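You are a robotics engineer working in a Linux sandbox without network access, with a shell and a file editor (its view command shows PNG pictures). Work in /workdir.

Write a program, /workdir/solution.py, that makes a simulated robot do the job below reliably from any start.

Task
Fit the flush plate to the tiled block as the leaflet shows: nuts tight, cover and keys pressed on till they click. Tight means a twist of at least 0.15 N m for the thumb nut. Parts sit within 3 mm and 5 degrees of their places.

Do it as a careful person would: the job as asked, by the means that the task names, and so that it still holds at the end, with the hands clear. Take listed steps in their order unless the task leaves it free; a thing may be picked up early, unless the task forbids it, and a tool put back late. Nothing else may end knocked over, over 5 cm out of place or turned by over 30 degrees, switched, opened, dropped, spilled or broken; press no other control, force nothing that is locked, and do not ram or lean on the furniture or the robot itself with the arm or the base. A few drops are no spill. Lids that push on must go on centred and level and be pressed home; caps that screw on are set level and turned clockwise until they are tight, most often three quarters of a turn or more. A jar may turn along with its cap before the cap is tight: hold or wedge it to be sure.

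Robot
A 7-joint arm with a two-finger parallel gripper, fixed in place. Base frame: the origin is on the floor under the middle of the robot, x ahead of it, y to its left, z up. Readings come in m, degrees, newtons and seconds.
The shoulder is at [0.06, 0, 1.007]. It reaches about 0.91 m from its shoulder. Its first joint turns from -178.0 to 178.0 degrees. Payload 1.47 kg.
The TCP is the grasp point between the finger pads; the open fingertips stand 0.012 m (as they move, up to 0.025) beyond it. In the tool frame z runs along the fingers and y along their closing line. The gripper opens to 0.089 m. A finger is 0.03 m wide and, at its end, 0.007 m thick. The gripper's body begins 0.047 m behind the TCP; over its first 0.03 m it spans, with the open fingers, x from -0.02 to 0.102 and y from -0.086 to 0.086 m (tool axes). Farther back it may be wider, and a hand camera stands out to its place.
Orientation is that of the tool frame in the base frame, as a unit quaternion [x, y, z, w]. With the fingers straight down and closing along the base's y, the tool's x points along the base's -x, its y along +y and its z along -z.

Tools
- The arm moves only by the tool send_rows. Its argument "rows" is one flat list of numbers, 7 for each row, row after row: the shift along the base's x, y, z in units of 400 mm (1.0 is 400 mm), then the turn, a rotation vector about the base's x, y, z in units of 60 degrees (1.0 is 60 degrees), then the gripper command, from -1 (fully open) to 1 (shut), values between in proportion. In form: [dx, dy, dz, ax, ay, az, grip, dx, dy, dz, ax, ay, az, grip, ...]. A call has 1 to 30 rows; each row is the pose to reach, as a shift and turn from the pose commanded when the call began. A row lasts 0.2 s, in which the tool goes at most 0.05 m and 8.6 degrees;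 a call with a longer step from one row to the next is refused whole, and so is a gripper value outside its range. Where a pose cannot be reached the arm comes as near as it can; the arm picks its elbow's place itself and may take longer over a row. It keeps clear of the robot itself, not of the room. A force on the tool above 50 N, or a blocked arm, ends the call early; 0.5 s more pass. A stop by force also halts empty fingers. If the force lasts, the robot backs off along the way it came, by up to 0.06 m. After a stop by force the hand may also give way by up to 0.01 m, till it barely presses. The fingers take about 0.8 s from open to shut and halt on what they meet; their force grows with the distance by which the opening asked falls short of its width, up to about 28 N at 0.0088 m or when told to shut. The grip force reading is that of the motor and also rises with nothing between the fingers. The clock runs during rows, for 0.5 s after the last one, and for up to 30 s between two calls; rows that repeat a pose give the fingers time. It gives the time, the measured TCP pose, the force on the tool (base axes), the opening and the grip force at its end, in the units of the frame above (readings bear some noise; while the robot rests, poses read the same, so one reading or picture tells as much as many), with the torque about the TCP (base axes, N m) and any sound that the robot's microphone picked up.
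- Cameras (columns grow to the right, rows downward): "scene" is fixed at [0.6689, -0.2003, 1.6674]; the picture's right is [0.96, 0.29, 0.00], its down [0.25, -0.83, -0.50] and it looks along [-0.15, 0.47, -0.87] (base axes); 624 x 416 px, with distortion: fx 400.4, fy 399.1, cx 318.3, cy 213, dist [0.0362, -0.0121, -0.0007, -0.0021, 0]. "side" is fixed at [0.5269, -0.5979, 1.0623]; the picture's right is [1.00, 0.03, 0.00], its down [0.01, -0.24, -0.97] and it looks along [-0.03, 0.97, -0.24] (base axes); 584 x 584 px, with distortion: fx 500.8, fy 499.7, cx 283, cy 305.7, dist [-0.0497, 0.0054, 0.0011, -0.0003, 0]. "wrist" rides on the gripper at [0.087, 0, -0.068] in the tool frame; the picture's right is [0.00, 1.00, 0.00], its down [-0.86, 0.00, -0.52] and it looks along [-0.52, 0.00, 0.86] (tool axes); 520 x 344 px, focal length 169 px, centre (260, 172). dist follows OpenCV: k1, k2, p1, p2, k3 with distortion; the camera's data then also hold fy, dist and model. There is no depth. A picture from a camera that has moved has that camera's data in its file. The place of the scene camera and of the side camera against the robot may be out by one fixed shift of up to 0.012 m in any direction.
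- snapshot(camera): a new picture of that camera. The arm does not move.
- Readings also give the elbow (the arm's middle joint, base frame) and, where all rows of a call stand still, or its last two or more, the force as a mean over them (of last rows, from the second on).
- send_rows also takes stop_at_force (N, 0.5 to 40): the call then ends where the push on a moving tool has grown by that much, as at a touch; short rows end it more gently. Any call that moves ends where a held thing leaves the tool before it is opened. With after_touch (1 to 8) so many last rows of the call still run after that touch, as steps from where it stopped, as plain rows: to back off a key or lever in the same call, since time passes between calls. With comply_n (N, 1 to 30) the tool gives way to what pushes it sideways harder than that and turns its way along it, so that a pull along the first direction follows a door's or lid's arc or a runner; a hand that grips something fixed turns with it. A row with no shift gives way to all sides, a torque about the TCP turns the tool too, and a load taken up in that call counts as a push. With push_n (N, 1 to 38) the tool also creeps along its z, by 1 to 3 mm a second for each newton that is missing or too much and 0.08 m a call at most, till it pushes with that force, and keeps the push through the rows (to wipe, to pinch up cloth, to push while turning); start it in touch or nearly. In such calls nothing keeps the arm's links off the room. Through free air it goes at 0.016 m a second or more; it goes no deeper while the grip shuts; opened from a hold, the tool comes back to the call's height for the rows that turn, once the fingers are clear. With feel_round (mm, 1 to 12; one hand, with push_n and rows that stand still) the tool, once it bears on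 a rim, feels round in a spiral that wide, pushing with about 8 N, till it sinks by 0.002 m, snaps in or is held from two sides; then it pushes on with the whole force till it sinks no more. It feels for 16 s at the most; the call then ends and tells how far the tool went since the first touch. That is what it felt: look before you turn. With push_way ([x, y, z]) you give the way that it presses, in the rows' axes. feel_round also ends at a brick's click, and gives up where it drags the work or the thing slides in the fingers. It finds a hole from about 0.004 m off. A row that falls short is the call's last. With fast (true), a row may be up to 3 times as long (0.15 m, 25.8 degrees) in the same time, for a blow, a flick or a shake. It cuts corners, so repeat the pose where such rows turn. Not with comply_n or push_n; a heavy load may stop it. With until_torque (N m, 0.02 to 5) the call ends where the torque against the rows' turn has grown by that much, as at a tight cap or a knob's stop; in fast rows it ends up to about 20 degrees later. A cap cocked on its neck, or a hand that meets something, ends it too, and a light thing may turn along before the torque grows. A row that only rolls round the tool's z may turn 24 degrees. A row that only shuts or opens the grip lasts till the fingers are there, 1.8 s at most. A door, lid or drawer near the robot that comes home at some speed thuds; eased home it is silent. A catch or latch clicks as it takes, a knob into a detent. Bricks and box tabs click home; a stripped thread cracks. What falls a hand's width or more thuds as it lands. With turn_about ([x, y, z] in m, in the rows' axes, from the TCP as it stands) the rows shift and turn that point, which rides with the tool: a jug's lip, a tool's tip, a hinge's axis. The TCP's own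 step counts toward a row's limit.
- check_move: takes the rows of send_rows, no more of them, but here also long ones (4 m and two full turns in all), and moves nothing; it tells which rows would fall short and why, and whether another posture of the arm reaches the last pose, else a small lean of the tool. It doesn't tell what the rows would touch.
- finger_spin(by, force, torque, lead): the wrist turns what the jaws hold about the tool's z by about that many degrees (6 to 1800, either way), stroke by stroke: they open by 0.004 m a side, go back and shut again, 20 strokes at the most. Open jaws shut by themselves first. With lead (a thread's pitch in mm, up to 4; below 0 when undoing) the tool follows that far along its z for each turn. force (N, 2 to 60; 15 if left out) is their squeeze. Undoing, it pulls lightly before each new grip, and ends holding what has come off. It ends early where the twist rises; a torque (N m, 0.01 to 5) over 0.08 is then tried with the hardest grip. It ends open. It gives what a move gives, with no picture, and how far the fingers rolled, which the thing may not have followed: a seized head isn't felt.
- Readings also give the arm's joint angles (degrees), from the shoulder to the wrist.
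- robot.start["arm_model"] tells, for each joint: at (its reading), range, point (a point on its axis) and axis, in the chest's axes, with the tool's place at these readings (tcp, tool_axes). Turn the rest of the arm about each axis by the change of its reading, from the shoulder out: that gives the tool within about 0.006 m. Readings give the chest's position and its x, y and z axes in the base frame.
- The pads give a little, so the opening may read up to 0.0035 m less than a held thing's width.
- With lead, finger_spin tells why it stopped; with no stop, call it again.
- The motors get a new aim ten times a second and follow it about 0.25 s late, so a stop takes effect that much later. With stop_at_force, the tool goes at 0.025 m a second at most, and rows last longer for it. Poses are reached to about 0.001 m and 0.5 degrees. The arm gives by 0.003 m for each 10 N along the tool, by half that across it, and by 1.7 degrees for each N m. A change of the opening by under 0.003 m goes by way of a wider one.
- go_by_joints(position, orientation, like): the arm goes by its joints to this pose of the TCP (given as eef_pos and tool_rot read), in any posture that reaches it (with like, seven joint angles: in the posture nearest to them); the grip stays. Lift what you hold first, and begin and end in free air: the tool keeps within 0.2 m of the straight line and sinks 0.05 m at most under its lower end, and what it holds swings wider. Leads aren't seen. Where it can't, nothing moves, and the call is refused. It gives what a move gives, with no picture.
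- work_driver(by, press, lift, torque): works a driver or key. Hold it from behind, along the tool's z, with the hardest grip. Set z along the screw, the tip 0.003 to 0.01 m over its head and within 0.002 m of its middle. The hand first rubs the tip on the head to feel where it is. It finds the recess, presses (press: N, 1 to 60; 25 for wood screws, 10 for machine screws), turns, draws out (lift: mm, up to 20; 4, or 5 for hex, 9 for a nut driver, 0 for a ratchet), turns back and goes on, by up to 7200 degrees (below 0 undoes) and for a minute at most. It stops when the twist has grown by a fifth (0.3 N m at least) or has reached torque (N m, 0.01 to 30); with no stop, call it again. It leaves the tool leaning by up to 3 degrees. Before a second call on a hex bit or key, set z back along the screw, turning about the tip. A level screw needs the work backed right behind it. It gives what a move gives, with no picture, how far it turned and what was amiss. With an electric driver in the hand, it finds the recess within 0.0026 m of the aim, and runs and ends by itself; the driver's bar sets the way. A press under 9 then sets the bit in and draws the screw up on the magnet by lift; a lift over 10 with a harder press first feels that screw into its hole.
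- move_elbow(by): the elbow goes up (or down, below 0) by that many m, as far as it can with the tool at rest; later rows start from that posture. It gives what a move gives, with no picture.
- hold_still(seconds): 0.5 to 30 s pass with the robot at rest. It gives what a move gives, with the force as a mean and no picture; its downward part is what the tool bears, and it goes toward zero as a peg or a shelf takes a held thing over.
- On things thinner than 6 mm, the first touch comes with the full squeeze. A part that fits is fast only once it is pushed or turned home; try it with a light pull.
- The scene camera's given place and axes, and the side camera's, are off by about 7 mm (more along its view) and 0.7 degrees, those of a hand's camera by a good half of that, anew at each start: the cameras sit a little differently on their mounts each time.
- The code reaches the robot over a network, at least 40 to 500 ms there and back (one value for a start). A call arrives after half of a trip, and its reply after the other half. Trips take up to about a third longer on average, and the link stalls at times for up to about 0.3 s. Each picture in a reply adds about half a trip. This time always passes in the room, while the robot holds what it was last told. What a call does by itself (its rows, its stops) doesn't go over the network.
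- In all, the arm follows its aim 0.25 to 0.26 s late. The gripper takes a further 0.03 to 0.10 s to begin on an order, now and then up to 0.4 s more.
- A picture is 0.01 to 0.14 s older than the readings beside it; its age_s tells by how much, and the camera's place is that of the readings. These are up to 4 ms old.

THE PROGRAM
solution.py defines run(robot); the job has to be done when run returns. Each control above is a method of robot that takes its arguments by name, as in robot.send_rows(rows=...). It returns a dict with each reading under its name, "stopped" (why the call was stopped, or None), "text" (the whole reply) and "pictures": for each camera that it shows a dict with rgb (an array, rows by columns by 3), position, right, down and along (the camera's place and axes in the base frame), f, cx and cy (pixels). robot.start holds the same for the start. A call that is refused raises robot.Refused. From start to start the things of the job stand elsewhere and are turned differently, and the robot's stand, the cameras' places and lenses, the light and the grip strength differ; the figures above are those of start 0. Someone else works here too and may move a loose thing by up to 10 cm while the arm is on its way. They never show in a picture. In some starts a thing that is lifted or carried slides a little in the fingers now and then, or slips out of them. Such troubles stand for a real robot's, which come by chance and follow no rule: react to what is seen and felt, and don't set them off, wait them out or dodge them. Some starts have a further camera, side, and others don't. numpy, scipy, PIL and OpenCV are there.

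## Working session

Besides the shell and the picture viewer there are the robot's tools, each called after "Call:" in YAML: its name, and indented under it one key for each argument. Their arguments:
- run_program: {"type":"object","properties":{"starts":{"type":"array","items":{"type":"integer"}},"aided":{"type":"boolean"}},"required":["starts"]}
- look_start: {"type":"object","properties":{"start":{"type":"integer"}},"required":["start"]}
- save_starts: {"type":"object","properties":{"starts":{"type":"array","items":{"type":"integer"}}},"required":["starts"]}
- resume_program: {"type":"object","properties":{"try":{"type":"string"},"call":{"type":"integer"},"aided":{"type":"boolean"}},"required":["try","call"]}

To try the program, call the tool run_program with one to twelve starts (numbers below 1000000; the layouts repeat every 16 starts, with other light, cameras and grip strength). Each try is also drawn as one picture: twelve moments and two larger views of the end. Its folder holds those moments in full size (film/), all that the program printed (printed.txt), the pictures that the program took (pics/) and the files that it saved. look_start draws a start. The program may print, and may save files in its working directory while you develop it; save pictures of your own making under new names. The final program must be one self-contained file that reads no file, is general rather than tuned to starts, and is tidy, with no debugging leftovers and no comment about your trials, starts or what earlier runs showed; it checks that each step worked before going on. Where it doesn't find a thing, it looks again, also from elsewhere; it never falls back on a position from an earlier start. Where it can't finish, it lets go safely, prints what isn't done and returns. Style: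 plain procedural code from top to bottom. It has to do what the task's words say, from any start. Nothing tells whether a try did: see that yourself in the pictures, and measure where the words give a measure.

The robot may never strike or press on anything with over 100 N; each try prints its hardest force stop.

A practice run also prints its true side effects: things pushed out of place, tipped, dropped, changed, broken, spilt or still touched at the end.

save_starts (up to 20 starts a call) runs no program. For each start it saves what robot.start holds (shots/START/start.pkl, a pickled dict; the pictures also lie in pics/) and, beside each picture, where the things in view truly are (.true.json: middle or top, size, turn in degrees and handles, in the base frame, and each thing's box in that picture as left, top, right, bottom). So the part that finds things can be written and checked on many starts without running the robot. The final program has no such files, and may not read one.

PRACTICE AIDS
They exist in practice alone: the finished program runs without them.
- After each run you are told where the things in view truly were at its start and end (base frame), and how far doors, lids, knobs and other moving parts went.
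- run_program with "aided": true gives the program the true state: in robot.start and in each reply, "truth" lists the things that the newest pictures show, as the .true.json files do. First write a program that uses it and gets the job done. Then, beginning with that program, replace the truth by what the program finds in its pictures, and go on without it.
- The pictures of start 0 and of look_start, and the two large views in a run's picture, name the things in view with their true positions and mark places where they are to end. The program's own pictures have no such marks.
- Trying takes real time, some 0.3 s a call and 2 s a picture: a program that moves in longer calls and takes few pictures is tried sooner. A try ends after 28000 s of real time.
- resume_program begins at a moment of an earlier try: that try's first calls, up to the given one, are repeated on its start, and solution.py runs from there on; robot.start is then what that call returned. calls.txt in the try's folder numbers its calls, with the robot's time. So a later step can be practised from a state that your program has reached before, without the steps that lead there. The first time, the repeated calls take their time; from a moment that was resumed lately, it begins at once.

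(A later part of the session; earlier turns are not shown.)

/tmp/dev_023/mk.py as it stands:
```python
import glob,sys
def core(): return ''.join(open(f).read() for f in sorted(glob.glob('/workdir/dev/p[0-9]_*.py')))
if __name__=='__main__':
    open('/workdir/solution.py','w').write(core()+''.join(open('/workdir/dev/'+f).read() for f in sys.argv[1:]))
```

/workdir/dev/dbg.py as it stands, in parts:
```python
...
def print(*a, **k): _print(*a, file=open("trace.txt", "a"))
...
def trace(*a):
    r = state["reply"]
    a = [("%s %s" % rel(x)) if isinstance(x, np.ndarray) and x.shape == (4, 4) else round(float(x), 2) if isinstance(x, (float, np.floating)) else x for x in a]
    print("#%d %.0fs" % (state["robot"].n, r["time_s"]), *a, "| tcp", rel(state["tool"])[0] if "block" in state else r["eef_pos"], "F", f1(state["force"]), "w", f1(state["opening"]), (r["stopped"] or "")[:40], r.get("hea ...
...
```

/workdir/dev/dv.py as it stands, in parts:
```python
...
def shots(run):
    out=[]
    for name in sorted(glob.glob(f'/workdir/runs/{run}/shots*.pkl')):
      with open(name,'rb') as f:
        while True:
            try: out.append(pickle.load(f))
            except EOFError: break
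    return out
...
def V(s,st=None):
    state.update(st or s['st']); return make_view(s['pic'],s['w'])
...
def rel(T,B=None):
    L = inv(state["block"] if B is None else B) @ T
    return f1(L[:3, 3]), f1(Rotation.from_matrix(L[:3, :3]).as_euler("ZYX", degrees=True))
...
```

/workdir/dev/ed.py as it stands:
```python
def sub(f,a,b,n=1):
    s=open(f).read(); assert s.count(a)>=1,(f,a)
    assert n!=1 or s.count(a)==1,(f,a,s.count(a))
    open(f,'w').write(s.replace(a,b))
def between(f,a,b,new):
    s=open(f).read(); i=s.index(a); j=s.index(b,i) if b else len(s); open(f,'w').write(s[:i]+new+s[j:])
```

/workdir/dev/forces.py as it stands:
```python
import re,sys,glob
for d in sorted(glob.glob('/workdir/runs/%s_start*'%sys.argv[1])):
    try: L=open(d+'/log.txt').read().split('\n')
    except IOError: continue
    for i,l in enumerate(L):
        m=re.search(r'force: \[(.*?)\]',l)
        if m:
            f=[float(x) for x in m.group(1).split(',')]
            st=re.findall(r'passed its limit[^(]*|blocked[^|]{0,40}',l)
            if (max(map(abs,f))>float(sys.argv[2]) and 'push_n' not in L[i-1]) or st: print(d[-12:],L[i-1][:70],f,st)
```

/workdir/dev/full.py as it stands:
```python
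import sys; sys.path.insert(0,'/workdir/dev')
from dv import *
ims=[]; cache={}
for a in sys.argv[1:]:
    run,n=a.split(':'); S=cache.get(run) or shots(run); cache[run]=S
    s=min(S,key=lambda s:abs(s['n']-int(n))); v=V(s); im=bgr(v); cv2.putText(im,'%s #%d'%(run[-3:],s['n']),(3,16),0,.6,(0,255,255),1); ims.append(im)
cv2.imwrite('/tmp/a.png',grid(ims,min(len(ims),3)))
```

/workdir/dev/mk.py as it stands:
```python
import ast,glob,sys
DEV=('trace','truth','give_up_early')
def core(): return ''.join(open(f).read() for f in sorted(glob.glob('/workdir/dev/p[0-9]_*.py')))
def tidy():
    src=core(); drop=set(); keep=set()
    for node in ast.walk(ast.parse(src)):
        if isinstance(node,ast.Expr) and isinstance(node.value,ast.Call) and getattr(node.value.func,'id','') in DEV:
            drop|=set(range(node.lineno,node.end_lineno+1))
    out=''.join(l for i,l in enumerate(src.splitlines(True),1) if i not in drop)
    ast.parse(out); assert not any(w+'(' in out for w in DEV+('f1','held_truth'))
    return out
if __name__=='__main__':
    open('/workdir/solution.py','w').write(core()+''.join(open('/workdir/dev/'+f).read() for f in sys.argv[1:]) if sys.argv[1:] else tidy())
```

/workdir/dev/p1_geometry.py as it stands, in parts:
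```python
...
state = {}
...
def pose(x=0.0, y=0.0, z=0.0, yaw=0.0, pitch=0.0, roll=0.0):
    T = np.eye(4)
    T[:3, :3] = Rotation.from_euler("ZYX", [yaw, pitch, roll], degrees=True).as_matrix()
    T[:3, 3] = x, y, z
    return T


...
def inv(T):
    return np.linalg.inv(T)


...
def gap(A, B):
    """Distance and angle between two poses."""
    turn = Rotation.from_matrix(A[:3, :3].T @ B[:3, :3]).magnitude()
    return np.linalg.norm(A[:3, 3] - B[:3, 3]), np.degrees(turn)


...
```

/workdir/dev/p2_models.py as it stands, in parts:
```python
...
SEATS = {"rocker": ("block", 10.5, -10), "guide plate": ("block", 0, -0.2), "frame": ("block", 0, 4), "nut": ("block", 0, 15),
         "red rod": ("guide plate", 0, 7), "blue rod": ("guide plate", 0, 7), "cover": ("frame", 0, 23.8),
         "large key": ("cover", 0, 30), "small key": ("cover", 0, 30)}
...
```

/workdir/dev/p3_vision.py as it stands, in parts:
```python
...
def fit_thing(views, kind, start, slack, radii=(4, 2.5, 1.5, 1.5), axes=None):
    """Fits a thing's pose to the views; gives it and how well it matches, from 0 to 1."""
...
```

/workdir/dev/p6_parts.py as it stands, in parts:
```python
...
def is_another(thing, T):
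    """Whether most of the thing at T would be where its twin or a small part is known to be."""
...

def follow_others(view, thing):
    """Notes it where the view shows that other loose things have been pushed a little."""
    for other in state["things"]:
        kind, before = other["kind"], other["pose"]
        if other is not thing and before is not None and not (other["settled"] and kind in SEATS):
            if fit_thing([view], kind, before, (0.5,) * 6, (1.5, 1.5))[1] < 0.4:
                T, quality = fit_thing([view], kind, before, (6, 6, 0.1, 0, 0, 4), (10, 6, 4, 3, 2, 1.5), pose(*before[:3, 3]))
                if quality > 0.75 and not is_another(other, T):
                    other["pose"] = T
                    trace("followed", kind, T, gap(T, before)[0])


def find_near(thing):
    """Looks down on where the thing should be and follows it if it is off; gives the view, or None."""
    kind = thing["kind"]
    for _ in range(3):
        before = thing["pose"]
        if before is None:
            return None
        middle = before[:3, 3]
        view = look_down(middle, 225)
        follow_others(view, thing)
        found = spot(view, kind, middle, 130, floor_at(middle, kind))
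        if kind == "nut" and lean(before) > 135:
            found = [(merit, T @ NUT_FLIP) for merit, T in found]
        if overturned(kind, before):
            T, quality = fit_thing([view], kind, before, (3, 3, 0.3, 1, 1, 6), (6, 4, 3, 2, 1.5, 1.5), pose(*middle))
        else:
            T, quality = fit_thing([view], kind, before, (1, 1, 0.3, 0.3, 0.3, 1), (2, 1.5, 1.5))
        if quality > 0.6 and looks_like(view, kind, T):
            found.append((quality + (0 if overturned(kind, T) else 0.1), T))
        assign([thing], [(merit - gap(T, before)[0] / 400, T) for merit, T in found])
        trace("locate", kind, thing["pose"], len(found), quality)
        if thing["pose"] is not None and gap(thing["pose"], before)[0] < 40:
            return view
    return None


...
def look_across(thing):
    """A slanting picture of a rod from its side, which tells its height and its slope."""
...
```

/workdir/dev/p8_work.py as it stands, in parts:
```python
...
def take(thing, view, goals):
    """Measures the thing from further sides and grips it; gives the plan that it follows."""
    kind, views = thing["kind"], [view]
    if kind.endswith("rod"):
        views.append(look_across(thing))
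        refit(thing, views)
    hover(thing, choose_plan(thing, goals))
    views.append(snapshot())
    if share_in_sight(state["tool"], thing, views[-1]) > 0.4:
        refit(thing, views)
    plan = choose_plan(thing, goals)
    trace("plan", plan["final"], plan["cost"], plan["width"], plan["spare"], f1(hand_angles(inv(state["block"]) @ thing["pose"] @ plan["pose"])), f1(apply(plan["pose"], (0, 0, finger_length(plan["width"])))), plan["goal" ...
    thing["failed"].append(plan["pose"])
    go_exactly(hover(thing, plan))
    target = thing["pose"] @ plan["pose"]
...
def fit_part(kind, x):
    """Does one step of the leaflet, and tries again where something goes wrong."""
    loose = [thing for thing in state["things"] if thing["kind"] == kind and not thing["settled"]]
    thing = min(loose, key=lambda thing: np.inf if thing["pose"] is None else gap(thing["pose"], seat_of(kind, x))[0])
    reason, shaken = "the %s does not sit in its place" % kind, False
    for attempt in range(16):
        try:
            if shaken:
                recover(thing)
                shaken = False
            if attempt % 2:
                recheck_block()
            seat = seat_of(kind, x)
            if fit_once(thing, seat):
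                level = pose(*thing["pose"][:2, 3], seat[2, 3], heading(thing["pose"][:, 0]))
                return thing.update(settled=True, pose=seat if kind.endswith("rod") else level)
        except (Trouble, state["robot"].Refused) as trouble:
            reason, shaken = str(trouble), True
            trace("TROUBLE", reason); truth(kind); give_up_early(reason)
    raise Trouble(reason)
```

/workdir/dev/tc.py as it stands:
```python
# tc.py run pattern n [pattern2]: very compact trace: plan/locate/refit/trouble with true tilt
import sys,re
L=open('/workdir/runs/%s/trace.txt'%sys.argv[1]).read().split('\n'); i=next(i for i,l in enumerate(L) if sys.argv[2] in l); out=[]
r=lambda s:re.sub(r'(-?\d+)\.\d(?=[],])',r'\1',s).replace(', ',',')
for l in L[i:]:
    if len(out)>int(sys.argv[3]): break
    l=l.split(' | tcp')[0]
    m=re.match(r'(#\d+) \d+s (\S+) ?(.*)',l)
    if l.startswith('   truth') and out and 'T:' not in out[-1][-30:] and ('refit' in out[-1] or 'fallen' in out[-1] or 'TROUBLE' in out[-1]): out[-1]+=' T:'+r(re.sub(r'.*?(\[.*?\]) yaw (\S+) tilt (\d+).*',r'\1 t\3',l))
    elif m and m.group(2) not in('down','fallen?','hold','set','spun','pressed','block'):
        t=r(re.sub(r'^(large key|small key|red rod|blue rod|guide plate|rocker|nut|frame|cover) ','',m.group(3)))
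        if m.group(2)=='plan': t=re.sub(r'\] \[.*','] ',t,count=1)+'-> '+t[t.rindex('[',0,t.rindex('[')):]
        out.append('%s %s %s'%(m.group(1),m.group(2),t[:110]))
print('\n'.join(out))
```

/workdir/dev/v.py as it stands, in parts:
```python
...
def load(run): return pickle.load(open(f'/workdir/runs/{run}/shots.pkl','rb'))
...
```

Call:
run_program:
  starts: [8,24,40,56,72,88,13,29]
  aided: true

```text
start 8: the program ran to its end; ended at 239 s after 87 calls; force stops 0; side effects: none; picture: runs/036_start8/film.png
truly, at the start (base frame, m): rocker middle [0.373, 0.231, 0.748], turned 99.0 degrees; push rod middle [0.608, -0.001, 0.747], turned 66.0 degrees; rocker middle [0.401, 0.39, 0.754], turned 170.0 degrees; push rod middle [0.442, -0.248, 0.753], turned 151.0 degrees; guide plate middle [0.41, 0.522, 0.754], turned -89.0 degrees; mounting frame middle [0.554, 0.465, 0.753], turned -89.0 degrees; thumb nut middle [0.582, -0.353, 0.745], turned -10.0 degrees; thumb nut middle [0.451, -0.378, 0.745], turned 65.0 degrees; cover plate middle [0.575, -0.151, 0.758], turned -90.0 degrees; large flush key middle [0.384, 0.155, 0.748], turned 170.0 degrees; small flush key middle [0.39, 0.038, 0.748], turned -164.0 degrees; rocker board middle [0.492, 0.465, 0.744], turned -89.0 degrees; tiled block middle [0.54, 0.145, 0.769], turned -90.0 degrees
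truly, at the end (base frame, m): rocker middle [0.373, 0.231, 0.748], turned 99.0 degrees; push rod middle [0.407, -0.129, 0.753], turned -105.0 degrees; rocker middle [0.401, 0.39, 0.754], turned 170.0 degrees; push rod middle [0.437, -0.255, 0.753], turned 150.0 degrees; guide plate middle [0.41, 0.522, 0.754], turned -89.0 degrees; mounting frame middle [0.554, 0.465, 0.753], turned -89.0 degrees; thumb nut middle [0.582, -0.353, 0.745], turned -10.0 degrees; thumb nut middle [0.451, -0.378, 0.745], turned 65.0 degrees; cover plate middle [0.572, -0.16, 0.758], turned -91.0 degrees; large flush key middle [0.384, 0.155, 0.748], turned 170.0 degrees; small flush key middle [0.39, 0.038, 0.748], turned -164.0 degrees; key board middle [0.512, -0.16, 0.758], turned -91.0 degrees; tiled block middle [0.54, 0.145, 0.769], turned -90.0 degrees; blue pyjama top middle [0.724, -0.399, 0.769], its own corners (two of the hem, then the upper outer ends) [[0.772, -0.419, 0.742], [0.706, -0.414, 0.741], [0.638, -0.42, 0.741], [0.789, -0.362, 0.741]], the middle of its top edge [0.669, -0.385, 0.762], 20% lying open
truly, parts that move: teal mailer front wall turns from 90 (shut) to 0 (open) degrees: 0 at the start, 0 to 0 on the way, 0 at the end; teal mailer right front ear turns from 90 (shut) to 0 (open) degrees: -0 at the start, -0 to -0 on the way, -0 at the end
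['ok'] None

start 24: the program ran to its end; ended at 121 s after 53 calls; force stops 0; side effects: none; picture: runs/036_start24/film.png
truly, at the start (base frame, m): rocker middle [0.373, 0.231, 0.748], turned 99.0 degrees; push rod middle [0.608, -0.001, 0.747], turned 66.0 degrees; rocker middle [0.401, 0.39, 0.754], turned 170.0 degrees; push rod middle [0.442, -0.248, 0.753], turned 151.0 degrees; guide plate middle [0.41, 0.522, 0.754], turned -89.0 degrees; mounting frame middle [0.554, 0.465, 0.753], turned -89.0 degrees; thumb nut middle [0.582, -0.353, 0.745], turned -10.0 degrees; thumb nut middle [0.451, -0.378, 0.745], turned 65.0 degrees; cover plate middle [0.575, -0.151, 0.758], turned -90.0 degrees; large flush key middle [0.384, 0.155, 0.748], turned 170.0 degrees; small flush key middle [0.39, 0.038, 0.748], turned -164.0 degrees; tiled block middle [0.54, 0.145, 0.769], turned -90.0 degrees; rocker board middle [0.492, 0.465, 0.744], turned -89.0 degrees
truly, at the end (base frame, m): rocker middle [0.373, 0.231, 0.748], turned 99.0 degrees; push rod middle [0.412, -0.065, 0.753], turned 155.0 degrees; rocker middle [0.401, 0.39, 0.754], turned 170.0 degrees; push rod middle [0.438, -0.255, 0.753], turned 150.0 degrees; guide plate middle [0.41, 0.522, 0.754], turned -89.0 degrees; mounting frame middle [0.554, 0.465, 0.753], turned -89.0 degrees; thumb nut middle [0.582, -0.353, 0.745], turned -10.0 degrees; thumb nut middle [0.451, -0.378, 0.745], turned 65.0 degrees; cover plate middle [0.573, -0.16, 0.758], turned -91.0 degrees; large flush key middle [0.384, 0.155, 0.748], turned 170.0 degrees; small flush key middle [0.39, 0.038, 0.748], turned -164.0 degrees; key board middle [0.512, -0.16, 0.758], turned -91.0 degrees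; tiled block middle [0.54, 0.145, 0.769], turned -90.0 degrees
truly, parts that move: teal mailer front wall turns from 90 (shut) to 0 (open) degrees: 0 at the start, 0 to 0 on the way, 0 at the end
['ok'] None

start 40: the program ran to its end; ended at 127 s after 47 calls; force stops 0; side effects: none; picture: runs/036_start40/film.png
truly, at the start (base frame, m): rocker middle [0.373, 0.231, 0.748], turned 99.0 degrees; push rod middle [0.608, -0.001, 0.747], turned 66.0 degrees; rocker middle [0.401, 0.39, 0.754], turned 170.0 degrees; push rod middle [0.442, -0.248, 0.753], turned 151.0 degrees; guide plate middle [0.41, 0.522, 0.754], turned -89.0 degrees; mounting frame middle [0.554, 0.465, 0.753], turned -89.0 degrees; thumb nut middle [0.582, -0.353, 0.745], turned -10.0 degrees; thumb nut middle [0.451, -0.378, 0.745], turned 65.0 degrees; cover plate middle [0.575, -0.151, 0.758], turned -90.0 degrees; large flush key middle [0.384, 0.155, 0.748], turned 170.0 degrees; small flush key middle [0.39, 0.038, 0.748], turned -164.0 degrees; rocker board middle [0.492, 0.465, 0.744], turned -89.0 degrees; tiled block middle [0.54, 0.145, 0.769], turned -90.0 degrees
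truly, at the end (base frame, m): rocker middle [0.373, 0.231, 0.748], turned 99.0 degrees; push rod middle [0.404, -0.089, 0.753], turned -53.0 degrees; rocker middle [0.401, 0.39, 0.754], turned 170.0 degrees; push rod middle [0.442, -0.248, 0.753], turned 151.0 degrees; guide plate middle [0.41, 0.522, 0.754], turned -89.0 degrees; mounting frame middle [0.554, 0.465, 0.753], turned -89.0 degrees; thumb nut middle [0.582, -0.353, 0.745], turned -10.0 degrees; thumb nut middle [0.451, -0.378, 0.745], turned 65.0 degrees; cover plate middle [0.575, -0.151, 0.758], turned -90.0 degrees; large flush key middle [0.384, 0.155, 0.748], turned 170.0 degrees; small flush key middle [0.39, 0.038, 0.748], turned -164.0 degrees; key board middle [0.515, -0.151, 0.758], turned -90.0 degrees; tiled block middle [0.54, 0.145, 0.769], turned -90.0 degrees; blue pyjama top middle [0.724, -0.399, 0.769], its own corners (two of the hem, then the upper outer ends) [[0.772, -0.419, 0.742], [0.706, -0.414, 0.741], [0.638, -0.42, 0.741], [0.789, -0.362, 0.741]], the middle of its top edge [0.669, -0.385, 0.762], 20% lying open
['ok'] None

start 56: the program ran to its end; ended at 289 s after 100 calls; force stops 0; side effects: none; picture: runs/036_start56/film.png
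truly, at the start (base frame, m): rocker middle [0.374, 0.231, 0.748], turned 98.0 degrees; push rod middle [0.608, -0.001, 0.747], turned 66.0 degrees; rocker middle [0.401, 0.389, 0.754], turned 170.0 degrees; push rod middle [0.442, -0.249, 0.753], turned 151.0 degrees; guide plate middle [0.411, 0.522, 0.754], turned -89.0 degrees; mounting frame middle [0.554, 0.465, 0.753], turned -89.0 degrees; thumb nut middle [0.582, -0.353, 0.745], turned -10.0 degrees; thumb nut middle [0.451, -0.379, 0.745], turned 65.0 degrees; cover plate middle [0.575, -0.151, 0.758], turned -90.0 degrees; large flush key middle [0.384, 0.155, 0.748], turned 170.0 degrees; small flush key middle [0.39, 0.038, 0.748], turned -164.0 degrees; rocker board middle [0.492, 0.465, 0.744], turned -89.0 degrees; tiled block middle [0.54, 0.145, 0.769], turned -90.0 degrees
truly, at the end (base frame, m): rocker middle [0.374, 0.231, 0.748], turned 98.0 degrees; push rod middle [0.408, -0.069, 0.753], turned -146.0 degrees; rocker middle [0.401, 0.389, 0.754], turned 170.0 degrees; push rod middle [0.441, -0.25, 0.753], turned 150.0 degrees; guide plate middle [0.411, 0.522, 0.754], turned -89.0 degrees; mounting frame middle [0.554, 0.465, 0.753], turned -89.0 degrees; thumb nut middle [0.582, -0.353, 0.745], turned -10.0 degrees; thumb nut middle [0.451, -0.379, 0.745], turned 65.0 degrees; cover plate middle [0.574, -0.153, 0.758], turned -90.0 degrees; large flush key middle [0.384, 0.155, 0.748], turned 170.0 degrees; small flush key middle [0.39, 0.038, 0.748], turned -164.0 degrees; key board middle [0.514, -0.153, 0.758], turned -90.0 degrees; tiled block middle [0.54, 0.145, 0.769], turned -90.0 degrees
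['ok'] [(6, 'the fingers met something besi'), (6, 'the arm did not get where it w'), (6, 'the fingers did not close on t')]

start 72: the program ran to its end; ended at 552 s after 180 calls; force stops 0; side effects: none; picture: runs/036_start72/film.png
truly, at the start (base frame, m): rocker middle [0.373, 0.231, 0.748], turned 99.0 degrees; push rod middle [0.608, -0.001, 0.747], turned 66.0 degrees; rocker middle [0.401, 0.39, 0.754], turned 170.0 degrees; push rod middle [0.442, -0.248, 0.753], turned 151.0 degrees; guide plate middle [0.41, 0.522, 0.754], turned -89.0 degrees; mounting frame middle [0.554, 0.465, 0.753], turned -89.0 degrees; thumb nut middle [0.582, -0.353, 0.745], turned -10.0 degrees; thumb nut middle [0.451, -0.378, 0.745], turned 65.0 degrees; cover plate middle [0.575, -0.151, 0.758], turned -90.0 degrees; large flush key middle [0.384, 0.155, 0.748], turned 170.0 degrees; small flush key middle [0.39, 0.038, 0.748], turned -164.0 degrees; tiled block middle [0.54, 0.145, 0.769], turned -90.0 degrees; key board middle [0.515, -0.151, 0.758], turned -90.0 degrees; rocker board middle [0.492, 0.465, 0.744], turned -89.0 degrees
truly, at the end (base frame, m): rocker middle [0.373, 0.231, 0.748], turned 99.0 degrees; push rod middle [0.403, -0.075, 0.753], turned -98.0 degrees; rocker middle [0.401, 0.39, 0.754], turned 170.0 degrees; push rod middle [0.439, -0.253, 0.753], turned 150.0 degrees; guide plate middle [0.41, 0.522, 0.754], turned -89.0 degrees; mounting frame middle [0.554, 0.465, 0.753], turned -89.0 degrees; thumb nut middle [0.582, -0.353, 0.745], turned -10.0 degrees; thumb nut middle [0.451, -0.378, 0.745], turned 65.0 degrees; cover plate middle [0.573, -0.157, 0.758], turned -91.0 degrees; large flush key middle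 [0.384, 0.155, 0.748], turned 170.0 degrees; small flush key middle [0.39, 0.038, 0.748], turned -164.0 degrees; key board middle [0.513, -0.157, 0.758], turned -91.0 degrees; tiled block middle [0.54, 0.145, 0.769], turned -90.0 degrees
['ok'] [(6, 'the fingers did not close on t'), (6, 'the fingers did not close on t'), (6, 'the arm did not get where it w'), (6, 'the fingers did not close on t'), (6, 'the fingers met something besi'), (6, 'the fingers met something besi'), (6, 'the fingers met something besi'), (6, 'the fingers met something besi'), (6, 'the fingers met something besi')]

start 88: the program ran to its end; ended at 210 s after 69 calls; force stops 0; side effects: none; picture: runs/036_start88/film.png
truly, at the start (base frame, m): rocker middle [0.373, 0.231, 0.748], turned 99.0 degrees; push rod middle [0.608, -0.001, 0.747], turned 66.0 degrees; rocker middle [0.401, 0.39, 0.754], turned 170.0 degrees; push rod middle [0.442, -0.248, 0.753], turned 151.0 degrees; guide plate middle [0.41, 0.522, 0.754], turned -89.0 degrees; mounting frame middle [0.554, 0.465, 0.753], turned -89.0 degrees; thumb nut middle [0.582, -0.353, 0.745], turned -10.0 degrees; thumb nut middle [0.451, -0.378, 0.745], turned 65.0 degrees; cover plate middle [0.575, -0.151, 0.758], turned -90.0 degrees; large flush key middle [0.384, 0.155, 0.748], turned 170.0 degrees; small flush key middle [0.39, 0.038, 0.748], turned -164.0 degrees; tiled block middle [0.54, 0.145, 0.769], turned -90.0 degrees; key board middle [0.515, -0.151, 0.758], turned -90.0 degrees
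truly, at the end (base frame, m): rocker middle [0.373, 0.231, 0.748], turned 99.0 degrees; push rod middle [0.418, -0.067, 0.753], turned 169.0 degrees; rocker middle [0.401, 0.39, 0.754], turned 170.0 degrees; push rod middle [0.437, -0.255, 0.753], turned 150.0 degrees; guide plate middle [0.41, 0.522, 0.754], turned -89.0 degrees; mounting frame middle [0.554, 0.465, 0.753], turned -89.0 degrees; thumb nut middle [0.582, -0.353, 0.745], turned -10.0 degrees; thumb nut middle [0.451, -0.378, 0.745], turned 65.0 degrees; cover plate middle [0.572, -0.16, 0.758], turned -91.0 degrees; large flush key middle [0.384, 0.155, 0.748], turned 170.0 degrees; small flush key middle [0.39, 0.038, 0.748], turned -164.0 degrees; key board middle [0.512, -0.16, 0.758], turned -91.0 degrees; tiled block middle [0.54, 0.145, 0.769], turned -90.0 degrees
['ok'] [(6, 'the fingers did not close on t'), (6, 'the arm did not get where it w')]

start 13: the program ran to its end; ended at 199 s after 80 calls; force stops 0; side effects: none; picture: runs/036_start13/film.png
truly, at the start (base frame, m): rocker middle [0.333, 0.458, 0.754], turned 74.0 degrees; push rod middle [0.694, 0.323, 0.752], turned -128.0 degrees; rocker middle [0.168, 0.464, 0.748], turned 61.0 degrees; push rod middle [0.564, 0.22, 0.747], turned 130.0 degrees; guide plate middle [0.217, 0.565, 0.754], turned -42.0 degrees; mounting frame middle [0.357, 0.632, 0.753], turned -42.0 degrees; thumb nut middle [0.737, -0.063, 0.745], turned 134.0 degrees; thumb nut middle [0.887, 0.069, 0.745], turned -102.0 degrees; cover plate middle [0.764, 0.198, 0.758], turned -45.0 degrees; large flush key middle [0.36, 0.334, 0.748], turned 147.0 degrees; small flush key middle [0.653, 0.104, 0.754], turned -45.0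 degrees; rocker board middle [0.315, 0.586, 0.744], turned -42.0 degrees; tiled block middle [0.527, 0.378, 0.769], turned -45.0 degrees
truly, at the end (base frame, m): rocker middle [0.333, 0.458, 0.754], turned 74.0 degrees; push rod middle [0.583, 0.165, 0.753], turned 14.0 degrees; rocker middle [0.168, 0.464, 0.748], turned 61.0 degrees; push rod middle [0.634, 0.149, 0.753], turned 17.0 degrees; guide plate middle [0.217, 0.565, 0.754], turned -42.0 degrees; mounting frame middle [0.357, 0.632, 0.753], turned -42.0 degrees; thumb nut middle [0.737, -0.063, 0.745], turned 134.0 degrees; thumb nut middle [0.887, 0.069, 0.745], turned -102.0 degrees; cover plate middle [0.764, 0.198, 0.758], turned -45.0 degrees; large flush key middle [0.36, 0.334, 0.748], turned 147.0 degrees; small flush key middle [0.653, 0.104, 0.754], turned -45.0 degrees; key board middle [0.721, 0.156, 0.758], turned -45.0 degrees; tiled block middle [0.527, 0.378, 0.769], turned -45.0 degrees; blue pyjama top middle [1.042, 0.123, 0.769], its own corners (two of the hem, then the upper outer ends) [[1.09, 0.143, 0.742], [1.04, 0.1, 0.741], [0.996, 0.048, 0.741], [1.061, 0.196, 0.741]], the middle of its top edge [0.993, 0.095, 0.762], 20% lying open
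truly, parts that move: teal mailer front wall turns from 90 (shut) to 0 (open) degrees: 0 at the start, 0 to 0 on the way, 0 at the end; teal mailer right front ear turns from 90 (shut) to 0 (open) degrees: -0 at the start, -0 to -0 on the way, -0 at the end; teal mailer right wall top turns from 90 (shut) to 0 (open) degrees: 0 at the start, 0 to 0 on the way, 0 at the end; teal mailer right inner wall turns from 90 (shut) to 0 (open) degrees: 0 at the start, 0 to 0 on the way, 0 at the end
['ok', 'ok'] [(6, 'the red rod is not where it wa')]

start 29: the program ran to its end; ended at 181 s after 72 calls; force stops 0; side effects: none; picture: runs/036_start29/film.png
truly, at the start (base frame, m): rocker middle [0.333, 0.458, 0.754], turned 74.0 degrees; push rod middle [0.694, 0.323, 0.752], turned -128.0 degrees; rocker middle [0.168, 0.464, 0.748], turned 61.0 degrees; push rod middle [0.564, 0.22, 0.747], turned 130.0 degrees; guide plate middle [0.217, 0.565, 0.754], turned -42.0 degrees; mounting frame middle [0.357, 0.632, 0.753], turned -42.0 degrees; thumb nut middle [0.737, -0.063, 0.745], turned 134.0 degrees; thumb nut middle [0.887, 0.069, 0.745], turned -102.0 degrees; cover plate middle [0.764, 0.198, 0.758], turned -45.0 degrees; large flush key middle [0.36, 0.334, 0.748], turned 147.0 degrees; small flush key middle [0.653, 0.104, 0.754], turned -45.0 degrees
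truly, at the end (base frame, m): rocker middle [0.333, 0.458, 0.754], turned 74.0 degrees; push rod middle [0.573, 0.145, 0.753], turned 105.0 degrees; rocker middle [0.168, 0.464, 0.748], turned 61.0 degrees; push rod middle [0.633, 0.15, 0.753], turned 19.0 degrees; guide plate middle [0.217, 0.565, 0.754], turned -42.0 degrees; mounting frame middle [0.357, 0.632, 0.753], turned -42.0 degrees; thumb nut middle [0.737, -0.063, 0.745], turned 134.0 degrees; thumb nut middle [0.887, 0.069, 0.745], turned -102.0 degrees; cover plate middle [0.764, 0.198, 0.758], turned -45.0 degrees; large flush key middle [0.36, 0.334, 0.748], turned 147.0 degrees; small flush key middle [0.653, 0.104, 0.754], turned -45.0 degrees; key board middle [0.721, 0.156, 0.758], turned -45.0 degrees; tiled block middle [0.527, 0.378, 0.769], turned -45.0 degrees; blue pyjama top middle [1.042, 0.123, 0.769], its own corners (two of the hem, then the upper outer ends) [[1.09, 0.143, 0.742], [1.04, 0.1, 0.741], [0.996, 0.048, 0.741], [1.061, 0.196, 0.741]], the middle of its top edge [0.993, 0.095, 0.762], 20% lying open
['ok', 'ok'] None
```

```bash
cd /workdir/dev; python3 forces.py 036 8; for s in 72 8 24; do echo == $s; python3 tc.py 036_start$s "STEP 6" 70 | grep -v "locate\|refit" | cut -c1-150; done
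```

```text
== 72
#20 STEP 6 red rod 0
#26 plan False 72.62 40 6 [-0,-18,-0] -> [225,-125,-31] [122,0,0]
#37 TROUBLE the fingers did not close on the red rod T:[146,68,-38] t91
#44 followed [301,32,-16] [-0,0,0] 6.03
#48 plan False 89.02 6 2.5 [-143,-18,-0] -> [225,-125,-31] [167,0,0]
#54 TROUBLE the fingers did not close on the red rod T:[151,71,-38] t91
#57 TROUBLE the arm did not get where it was sent (stopped in row 3: the held thing left the tool; the commanded pose is n T:[151,71,-38] t91
#69 plan False 60.05 17 6 [180,0,-0] -> [225,-125,-30] [167,0,-7]
#76 TROUBLE the fingers did not close on the red rod T:[150,73,-39] t81
#85 plan False 87.98 6 2.5 [35,18,-0] -> [225,-125,-31] [77,0,0]
#90 TROUBLE the fingers met something beside the red rod T:[151,74,-38] t91
#101 plan False 91.91 14 4 [-114,0,7] -> [225,-125,-31] [167,0,0]
#105 TROUBLE the fingers met something beside the red rod T:[151,74,-38] t91
#114 plan False 94.24 6 4 [36,0,-0] -> [225,-125,-31] [-102,0,0]
#118 TROUBLE the fingers met something beside the red rod T:[151,74,-38] t91
#129 plan False 96.16 6 2.5 [36,18,-0] -> [225,-125,-31] [77,0,0]
#133 TROUBLE the fingers met something beside the red rod T:[151,74,-38] t91
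#144 plan False 99.93 14 4 [-114,0,7] -> [225,-125,-31] [167,0,0]
#148 TROUBLE the fingers met something beside the red rod T:[151,74,-38] t91
#161 plan False 99.22 6 4 [-145,-18,-0] -> [225,-125,-31] [167,0,0]
#180 END 
== 8
#22 STEP 6 red rod 0
#28 plan False 58.91 40 6 [180,18,-0] -> [225,-126,-31] [-147,0,0]
#50 fallen None T:[149,67,-38] t91
#60 followed board [300,-18,-37] [-0,0,0] 8.67
#64 plan False 52.22 35 6 [179,0,-0] -> [269,-118,-31] [-154,0,0]
#83 followed board [305,-28,-37] [-1,0,0] 10.86
#83 followed holder [389,-75,-10] [-1,0,0] 9.45
#83 followed [305,32,-16] [-1,0,0] 5.74
#87 END 
== 24
#22 STEP 6 red rod 0
#28 plan False 75.15 41 6 [0,0,-0] -> [225,-126,-31] [121,0,0]
#49 followed holder [388,-75,-10] [-1,0,0] 8.81
#49 followed [304,31,-16] [-1,0,0] 9.23
#53 END 
```

```bash
cd /workdir/runs/036_start72; grep -E "plan|down|refit|followed" trace.txt | cut -c1-215 | sed 's/red rod//' | head -48; cd /workdir/dev; rm -f /tmp/a.png; python3 full.py 036_start72:81 036_start72:83 036_start72:85
```

```text
#24 49s refit  [139.8, 55.9, -39.0] [-29.6, 0.0, 4.5] 0.92 | tcp [151.2, 62.2, 50.7] F [0.4, -0.1, 0.2] w 88.8  
#26 69s refit  [139.8, 55.8, -39.0] [-29.8, 0.0, 3.2] 0.92 | tcp [152.3, 68.1, 37.7] F [-0.3, 0.5, 0.3] w 52.0  
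#26 69s plan False 72.62 40 6 [-0.0, -18.0, -0.0] [-1.4, 12.6, 2.1] [225.9, -125.2, -31.2] [122.2, 0.0, 0.0] | tcp [152.3, 68.1, 37.7] F [-0.3, 0.5, 0.3] w 52.0  
#29 92s down [152.2, 67.5, -14.2] [0.0, 18.0, 180.0] | tcp [152.3, 68.4, -14.1] F [-0.8, -0.3, 0.1] w 52.0  
#44 112s followed cover [301.0, 32.9, -16.3] [-0.7, 0.0, 0.0] 6.03 | tcp [141.5, 15.1, 76.7] F [-0.5, 0.0, -0.8] w 88.3  
#46 114s refit  [138.8, 63.1, -39.0] [-53.2, 0.0, 3.9] 0.91 | tcp [142.9, 79.7, 51.0] F [0.1, 0.3, -0.3] w 88.3  
#48 137s plan False 89.02 6 2.5 [-143.2, -18.0, -0.0] [-0.0, 28.0, 1.4] [225.9, -125.2, -31.2] [167.2, 0.0, 0.0] | tcp [157.2, 76.5, 18.9] F [1.1, 0.9, 0.7] w 11.4  
#53 162s down [155.2, 75.3, -14.1] [-143.2, 18.0, 180.0] | tcp [155.3, 75.2, -11.2] F [-0.2, -0.5, 2.0] w 11.4 stopped in row 1: the force on the tool  
#66 179s refit  [139.6, 63.9, -39.0] [-50.6, 0.0, -7.0] 0.91 | tcp [140.6, 75.9, 52.8] F [-1.2, 0.9, 1.1] w 88.6  
#69 199s plan False 60.05 17 6 [180.0, 0.0, -0.0] [5.6, 6.8, 3.8] [225.9, -125.2, -30.4] [167.2, 0.0, -7.0] | tcp [148.3, 63.2, 16.5] F [0.1, 0.5, -0.3] w 29.3  
#72 219s down [148.7, 64.2, -11.1] [180.0, 0.0, 180.0] | tcp [148.3, 64.7, -11.3] F [0.0, 0.3, 0.1] w 29.3  
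#83 234s refit  [139.9, 66.2, -39.0] [-54.3, 0.0, 1.0] 0.98 | tcp [146.1, 81.5, 51.0] F [0.7, -0.8, 0.1] w 88.8  
#85 252s refit  [139.8, 66.2, -39.0] [-54.1, 0.0, 2.1] 0.96 | tcp [154.5, 78.1, 20.1] F [0.4, -0.7, 1.2] w 10.8  
#85 252s plan False 87.98 6 2.5 [35.9, 18.0, -0.0] [-0.0, 26.4, 1.6] [225.9, -125.2, -31.2] [77.2, 0.0, 0.0] | tcp [154.5, 78.1, 20.1] F [0.4, -0.7, 1.2] w 10.8  
#90 272s down [154.9, 77.2, -14.0] [35.9, -18.0, 180.0] | tcp [155.2, 77.0, -10.4] F [0.4, 0.2, 0.1] w 10.8 stopped in row 1: the force on the tool  
#99 283s refit  [140.0, 66.1, -39.0] [-53.7, 0.0, 2.1] 0.96 | tcp [144.9, 81.2, 48.9] F [0.1, -1.4, 0.7] w 88.7  
#101 303s refit  [139.7, 66.5, -39.0] [-54.5, 0.0, 1.5] 0.85 | tcp [156.4, 90.9, 18.5] F [0.5, -0.1, 0.0] w 21.6  
#101 303s plan False 91.91 14 4 [-114.5, 0.0, 7.0] [-4.6, 32.4, -2.3] [225.9, -125.2, -31.2] [167.2, 0.0, 0.0] | tcp [156.4, 90.9, 18.5] F [0.5, -0.1, 0.0] w 21.6  
#105 322s down [160.7, 90.3, -16.5] [-114.5, 0.0, -173.0] | tcp [160.2, 91.9, -13.0] F [-0.3, 0.5, 0.9] w 21.6 stopped in row 1: the force on the tool  
#112 334s refit  [139.9, 66.0, -39.0] [-53.6, 0.0, 3.2] 0.94 | tcp [146.6, 80.1, 52.0] F [0.2, 0.3, -0.1] w 88.4  
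#114 351s refit  [139.9, 66.1, -39.0] [-53.2, 0.0, 3.1] 0.94 | tcp [168.5, 87.0, 31.9] F [0.4, 0.6, -0.2] w 14.5  
#114 351s plan False 94.24 6 4 [36.8, 0.0, -0.0] [0.0, 36.0, -0.5] [225.9, -125.2, -31.2] [-102.8, 0.0, 0.0] | tcp [168.5, 87.0, 31.9] F [0.4, 0.6, -0.2] w 14.5  
#118 372s down [168.7, 87.6, -14.8] [36.8, 0.0, 180.0] | tcp [168.3, 88.0, -11.6] F [-0.6, -0.4, 0.8] w 14.5 stopped in row 1: the force on the tool  
#127 383s refit  [139.6, 66.2, -39.0] [-54.2, -0.0, 0.1] 0.96 | tcp [146.2, 80.7, 51.6] F [-0.1, -1.1, -0.2] w 88.7  
#129 401s refit  [139.8, 66.1, -39.0] [-53.8, 0.0, 1.1] 0.96 | tcp [154.5, 79.1, 20.0] F [0.6, -0.5, 0.4] w 10.8  
#129 401s plan False 96.16 6 2.5 [36.2, 18.0, -0.0] [-0.0, 26.4, 1.6] [225.9, -125.2, -31.2] [77.2, 0.0, 0.0] | tcp [154.5, 79.1, 20.0] F [0.6, -0.5, 0.4] w 10.8  
#133 421s down [154.9, 77.2, -14.0] [36.2, -18.0, 180.0] | tcp [154.9, 77.4, -10.4] F [0.0, -0.7, 1.5] w 10.8 stopped in row 1: the force on the tool  
#142 432s refit  [140.3, 65.9, -39.0] [-53.2, 0.0, 3.7] 0.97 | tcp [145.9, 80.9, 50.6] F [-0.2, -0.3, 0.3] w 88.8  
#144 453s refit  [139.9, 66.4, -39.0] [-54.0, 0.0, 1.8] 0.82 | tcp [156.4, 89.8, 17.1] F [-0.4, 0.2, 0.3] w 21.7  
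#144 453s plan False 99.93 14 4 [-114.0, 0.0, 7.0] [-4.6, 32.4, -2.3] [225.9, -125.2, -31.2] [167.2, 0.0, 0.0] | tcp [156.4, 89.8, 17.1] F [-0.4, 0.2, 0.3] w 21.7  
#148 472s down [160.7, 90.4, -16.5] [-114.0, 0.0, -173.0] | tcp [160.5, 90.9, -13.6] F [-1.8, 0.5, 1.2] w 21.7 stopped in row 1: the force on the tool  
#159 487s refit  [139.6, 66.1, -39.0] [-53.6, 0.0, 3.4] 0.93 | tcp [148.6, 81.0, 50.4] F [0.5, 0.4, 0.1] w 88.7  
#161 507s refit  [139.3, 66.3, -39.0] [-55.0, 0.0, 0.6] 0.77 | tcp [162.8, 86.0, 13.6] F [0.8, 0.1, 0.0] w 13.5  
#161 507s plan False 99.22 6 4 [-145.0, -18.0, -0.0] [-0.0, 30.9, 2.1] [225.9, -125.2, -31.2] [167.2, 0.0, 0.0] | tcp [162.8, 86.0, 13.6] F [0.8, 0.1, 0.0] w 13.5  
#167 530s down [158.4, 79.7, -13.4] [-145.0, 18.0, 180.0] | tcp [158.2, 79.0, -12.5] F [0.8, 0.0, 2.4] w 13.2  
#171 540s set down [226.2, -124.2, -32.8] [167.1, 0.1, 0.1] | tcp [221.1, -146.2, -7.3] F [0.2, 0.4, 0.0] w 6.1 stopped in row 6: the force on the tool  
#178 548s refit  [223.6, -123.1, -33.2] [167.4, 0.0, 0.9] 1.0 | tcp [230.1, -135.1, 58.0] F [0.0, 0.3, -0.3] w 88.7  
```

View /tmp/a.png

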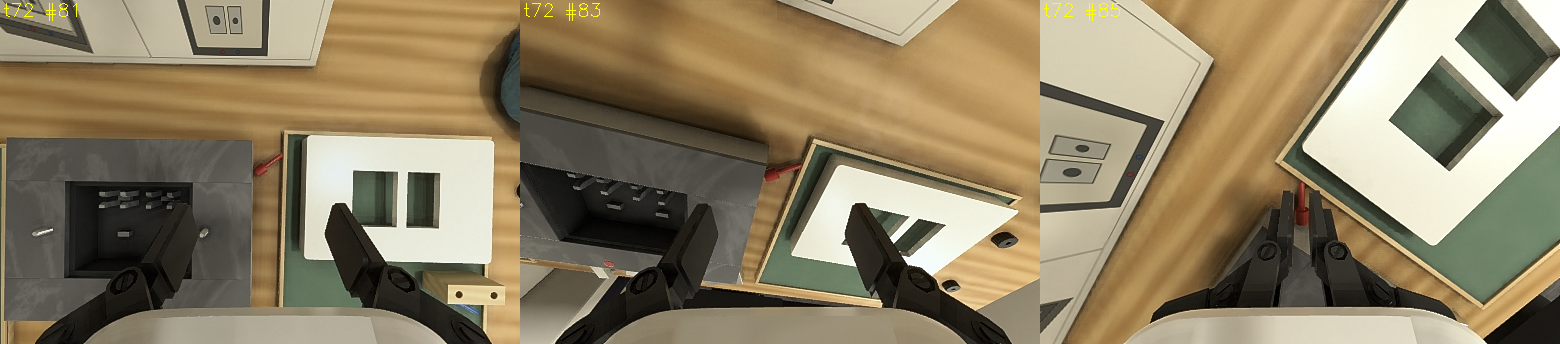

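```bash
cd /workdir/dev; cat > t48.py <<'E'
from dv import *
for run in sys.argv[1:]:
    S=shots(run); print(run)
    for s in S:
        if s['w']<80 or not s['st'].get('calibrated') or s['n']<20: continue
        v=V(s); out=[]
        tb=[t for t in s['truth'] or [] if 'board' in t['name']]
        for o in state['things']:
            if o['kind']=='board' and o['pose'] is not None and rel(o['pose'])[0][0]>0:
                q0=fit_thing([v],'board',o['pose'],(0.5,)*6,(1.5,1.5))[1]
                T,q=fit_thing([v],'board',o['pose'],(6,6,.1,0,0,4),(10,6,4,3,2,1.5),pose(*o['pose'][:3,3]))
                out.append('%.2f>%.2f %s'%(q0,q,np.round((inv(state['block'])@T-inv(state['block'])@o['pose'])[:2,3]).astype(int).tolist()))
        print('#%d'%s['n'],*out,end=' | ')
    print()
E
OMP_NUM_THREADS=1 python3 t48.py 036_start72 036_start24 036_start13 035_start124 2>&1 | cut -c1-1500
```

```text
036_start72
#20 | #22 0.88>0.85 [1, 1] | #24 1.00>0.97 [2, -1] | #42 0.59>0.80 [7, -2] | #44 0.32>0.68 [6, -3] | #46 0.41>0.95 [6, -2] | #62 0.58>0.44 [9, 3] | #64 0.55>0.83 [7, -1] | #66 0.30>0.99 [6, -2] | #81 0.53>0.87 [7, -1] | #83 0.33>0.99 [7, -2] | #95 0.29>0.87 [7, 5] | #97 0.53>0.88 [7, -1] | #99 0.33>0.99 [7, -3] | #110 0.60>0.87 [8, -1] | #112 0.30>0.99 [7, -3] | #123 0.34>0.77 [6, -2] | #125 0.60>0.85 [8, -1] | #127 0.27>0.99 [7, -3] | #140 0.60>0.87 [8, -1] | #142 0.39>0.99 [7, -3] | #153 0.47>0.84 [7, -2] | #157 0.43>0.88 [7, -1] | #159 0.52>0.95 [7, -2] | #176 0.81>1.00 [7, -2] | #178 0.82>0.84 [7, -1] | 
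036_start24
#20 | #22 | #24 0.55>0.88 [0, 8] | #26 1.00>0.97 [1, -1] | #47 0.61>0.67 [10, -1] | #49 0.69>0.99 [9, -3] | #51 0.71>0.85 [10, -1] | 
036_start13
#20 | #22 | #24 0.90>0.87 [1, 0] | #26 1.00>0.98 [1, -1] | #33 0.96>0.99 [-1, 0] | #35 0.74>0.76 [1, 1] | #37 1.00>0.97 [1, -2] | #53 0.99>0.96 [0, 0] | #55 1.00>0.86 [2, 1] | #57 0.99>1.00 [0, 0] | #59 1.00>0.96 [2, 0] | #74 0.99>0.99 [0, 0] | #76 1.00>0.87 [2, 0] | #78 0.76>0.80 [2, 0] | 
035_start124
#20 | #22 | #24 1.00>1.00 [1, 1] | #45 0.00>0.00 [0, 0] | #49 0.00>0.00 [0, 0] | #68 0.66>0.69 [1, -1] | #70 0.00>0.00 [0, 0] | #88 0.00>0.00 [0, 0] | #90 0.00>0.00 [0, 0] | #111 0.00>0.00 [0, 0] | #113 1.00>0.89 [1, 1] | #135 0.25>0.35 [2, 0] | #137 0.96>0.94 [-1, 1] | #153 0.42>0.94 [-3, 1] | #172 0.00>0.00 [0, 0] | #191 0.97>0.97 [-2, -1] | #193 0.00>0.93 [-4, 0] | #195 1.00>1.00 [0, 2] | #216 0.00>0.00 [0, 0] | #218 0.61>0.61 [2, 3] | #237 0.00>0.00 [0, 0] | #239 1.00>0.93 [0, 2] | #241 1.00>1.00 [0, 2] | #260 0.00>0.00 [0, 0] | #262 0.52>0.56 [2, 2] | #285 0.85>0.88 [2, 0] | #287 0.74>0.64 [0, 0] | #309 0.76>0.81 [1, -1] | #311 1.00>0.85 [2, 2] | #330 0.79>0.82 [1, -1] | #332 0.63>1.00 [2, 0] | #351 1.00>0.90 [1, -1] | 
```

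```bash
cd /workdir/dev; python3 - <<'E'
from ed import *
between('p6_parts.py','def follow_others','def find_near','''def follow_others(views, thing):
    """Notes it where the views show that other loose things have been pushed a little."""
    for other in state["things"]:
        kind, before = other["kind"], other["pose"]
        if other is not thing and before is not None and not (other["settled"] and kind in SEATS):
            if fit_thing(views, kind, before, (0.5,) * 6, (1.5, 1.5))[1] < 0.45:
                T, quality = fit_thing(views, kind, before, (6, 6, 0.1, 0, 0, 4), (10, 6, 4, 3, 2, 1.5), pose(*before[:3, 3]))
                if quality > 0.75 and not is_another(other, T):
                    other["pose"] = T
                    trace("followed", kind, T, gap(T, before)[0])


''')
sub('p6_parts.py','follow_others(view, thing)\n        found','follow_others([view], thing)\n        found')
sub('p8_work.py','''        views.append(look_across(thing))
''','''        views.append(look_across(thing))
        follow_others(views, thing)
''')
sub('p8_work.py','for attempt in range(16):','for attempt in range(20):')
E
cat x7.py; python3 - <<'E'
import pickle,glob
s=set()
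for f in glob.glob('/workdir/shots/*/start.pkl'):
    d=pickle.load(open(f,'rb')); s.add((tuple(round(x,3) for x in d['chest position']),tuple(round(x,2) for x in d['eef_pos']),tuple(sorted(d['pictures']))))
print(len(s)); print(*sorted(s)[:20],sep='\n')
E
```

```text
def run(robot):
    begin(robot)
    out = []
    try:
        trace("block q", measure_block())
        survey()
        for step, (kind, x) in enumerate(STEPS):
            state.update(step=step, tag=kind); save("step%d" % step)
            if step == 4: continue
            state["inject"] = int(RNG.random() < 0.7); trace("STEP", step, kind, state["inject"])
            try:
                fit_part(kind, x)
            except (Trouble, RuntimeError) as e:
                trace("STEPFAIL", step, str(e)); out.append(step); state["inject"] = 0
                if state["held"]: recover(state["held"][0])
                if kind in LARGE: break
                for t in state["things"]:
                    if t["kind"] == kind and not t["settled"] and t["pose"] is None: t.update(settled=True, pose=state["block"] @ pose(0, 300, -80))
        look_down(state["block"][:3, 3], 260); trace("END"); truth()
    except Exception:
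        print(traceback.format_exc()[-900:]); _print("CRASH", state.get("step"), traceback.format_exc()[-100:])
    _print("failed steps", out)
16
((-0.0, -0.0, 1.007), (0.04, 0.45, 1.07), ('scene', 'side', 'wrist'))
((0.0, -0.0, 1.007), (0.13, 0.44, 1.05), ('scene', 'side', 'wrist'))
((-0.0, 0.0, 1.007), (0.24, 0.3, 1.04), ('scene', 'side', 'wrist'))
((0.0, 0.0, 1.007), (0.29, 0.33, 1.02), ('scene', 'side', 'wrist'))
((0.0, 0.0, 1.007), (0.29, 0.38, 1.01), ('scene', 'side', 'wrist'))
((0.0, 0.0, 1.007), (0.32, 0.16, 1.09), ('scene', 'side', 'wrist'))
((0.0, 0.0, 1.007), (0.37, 0.37, 1.01), ('scene', 'side', 'wrist'))
((-0.0, -0.0, 1.007), (0.41, 0.01, 1.08), ('scene', 'side', 'wrist'))
((0.0, 0.0, 1.007), (0.41, 0.2, 1.03), ('scene', 'side', 'wrist'))
((0.0, -0.0, 1.007), (0.42, 0.2, 1.04), ('scene', 'side', 'wrist'))
((0.0, -0.0, 1.007), (0.43, -0.09, 1.1), ('scene', 'side', 'wrist'))
((-0.0, -0.0, 1.007), (0.44, 0.11, 1.06), ('scene', 'side', 'wrist'))
((-0.0, -0.0, 1.007), (0.44, 0.3, 1.05), ('scene', 'side', 'wrist'))
((-0.0, 0.0, 1.007), (0.45, -0.1, 1.1), ('scene', 'side', 'wrist'))
((-0.0, 0.0, 1.007), (0.46, -0.07, 1.0), ('scene', 'side', 'wrist'))
((0.0, -0.0, 1.007), (0.46, 0.04, 1.06), ('scene', 'side', 'wrist'))
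```

```bash
cd /workdir/dev; python3 mk.py dbg.py x7.py; python3 -c "
import ast;ast.parse(open('/workdir/solution.py').read())"
```

```text
(no output)
```

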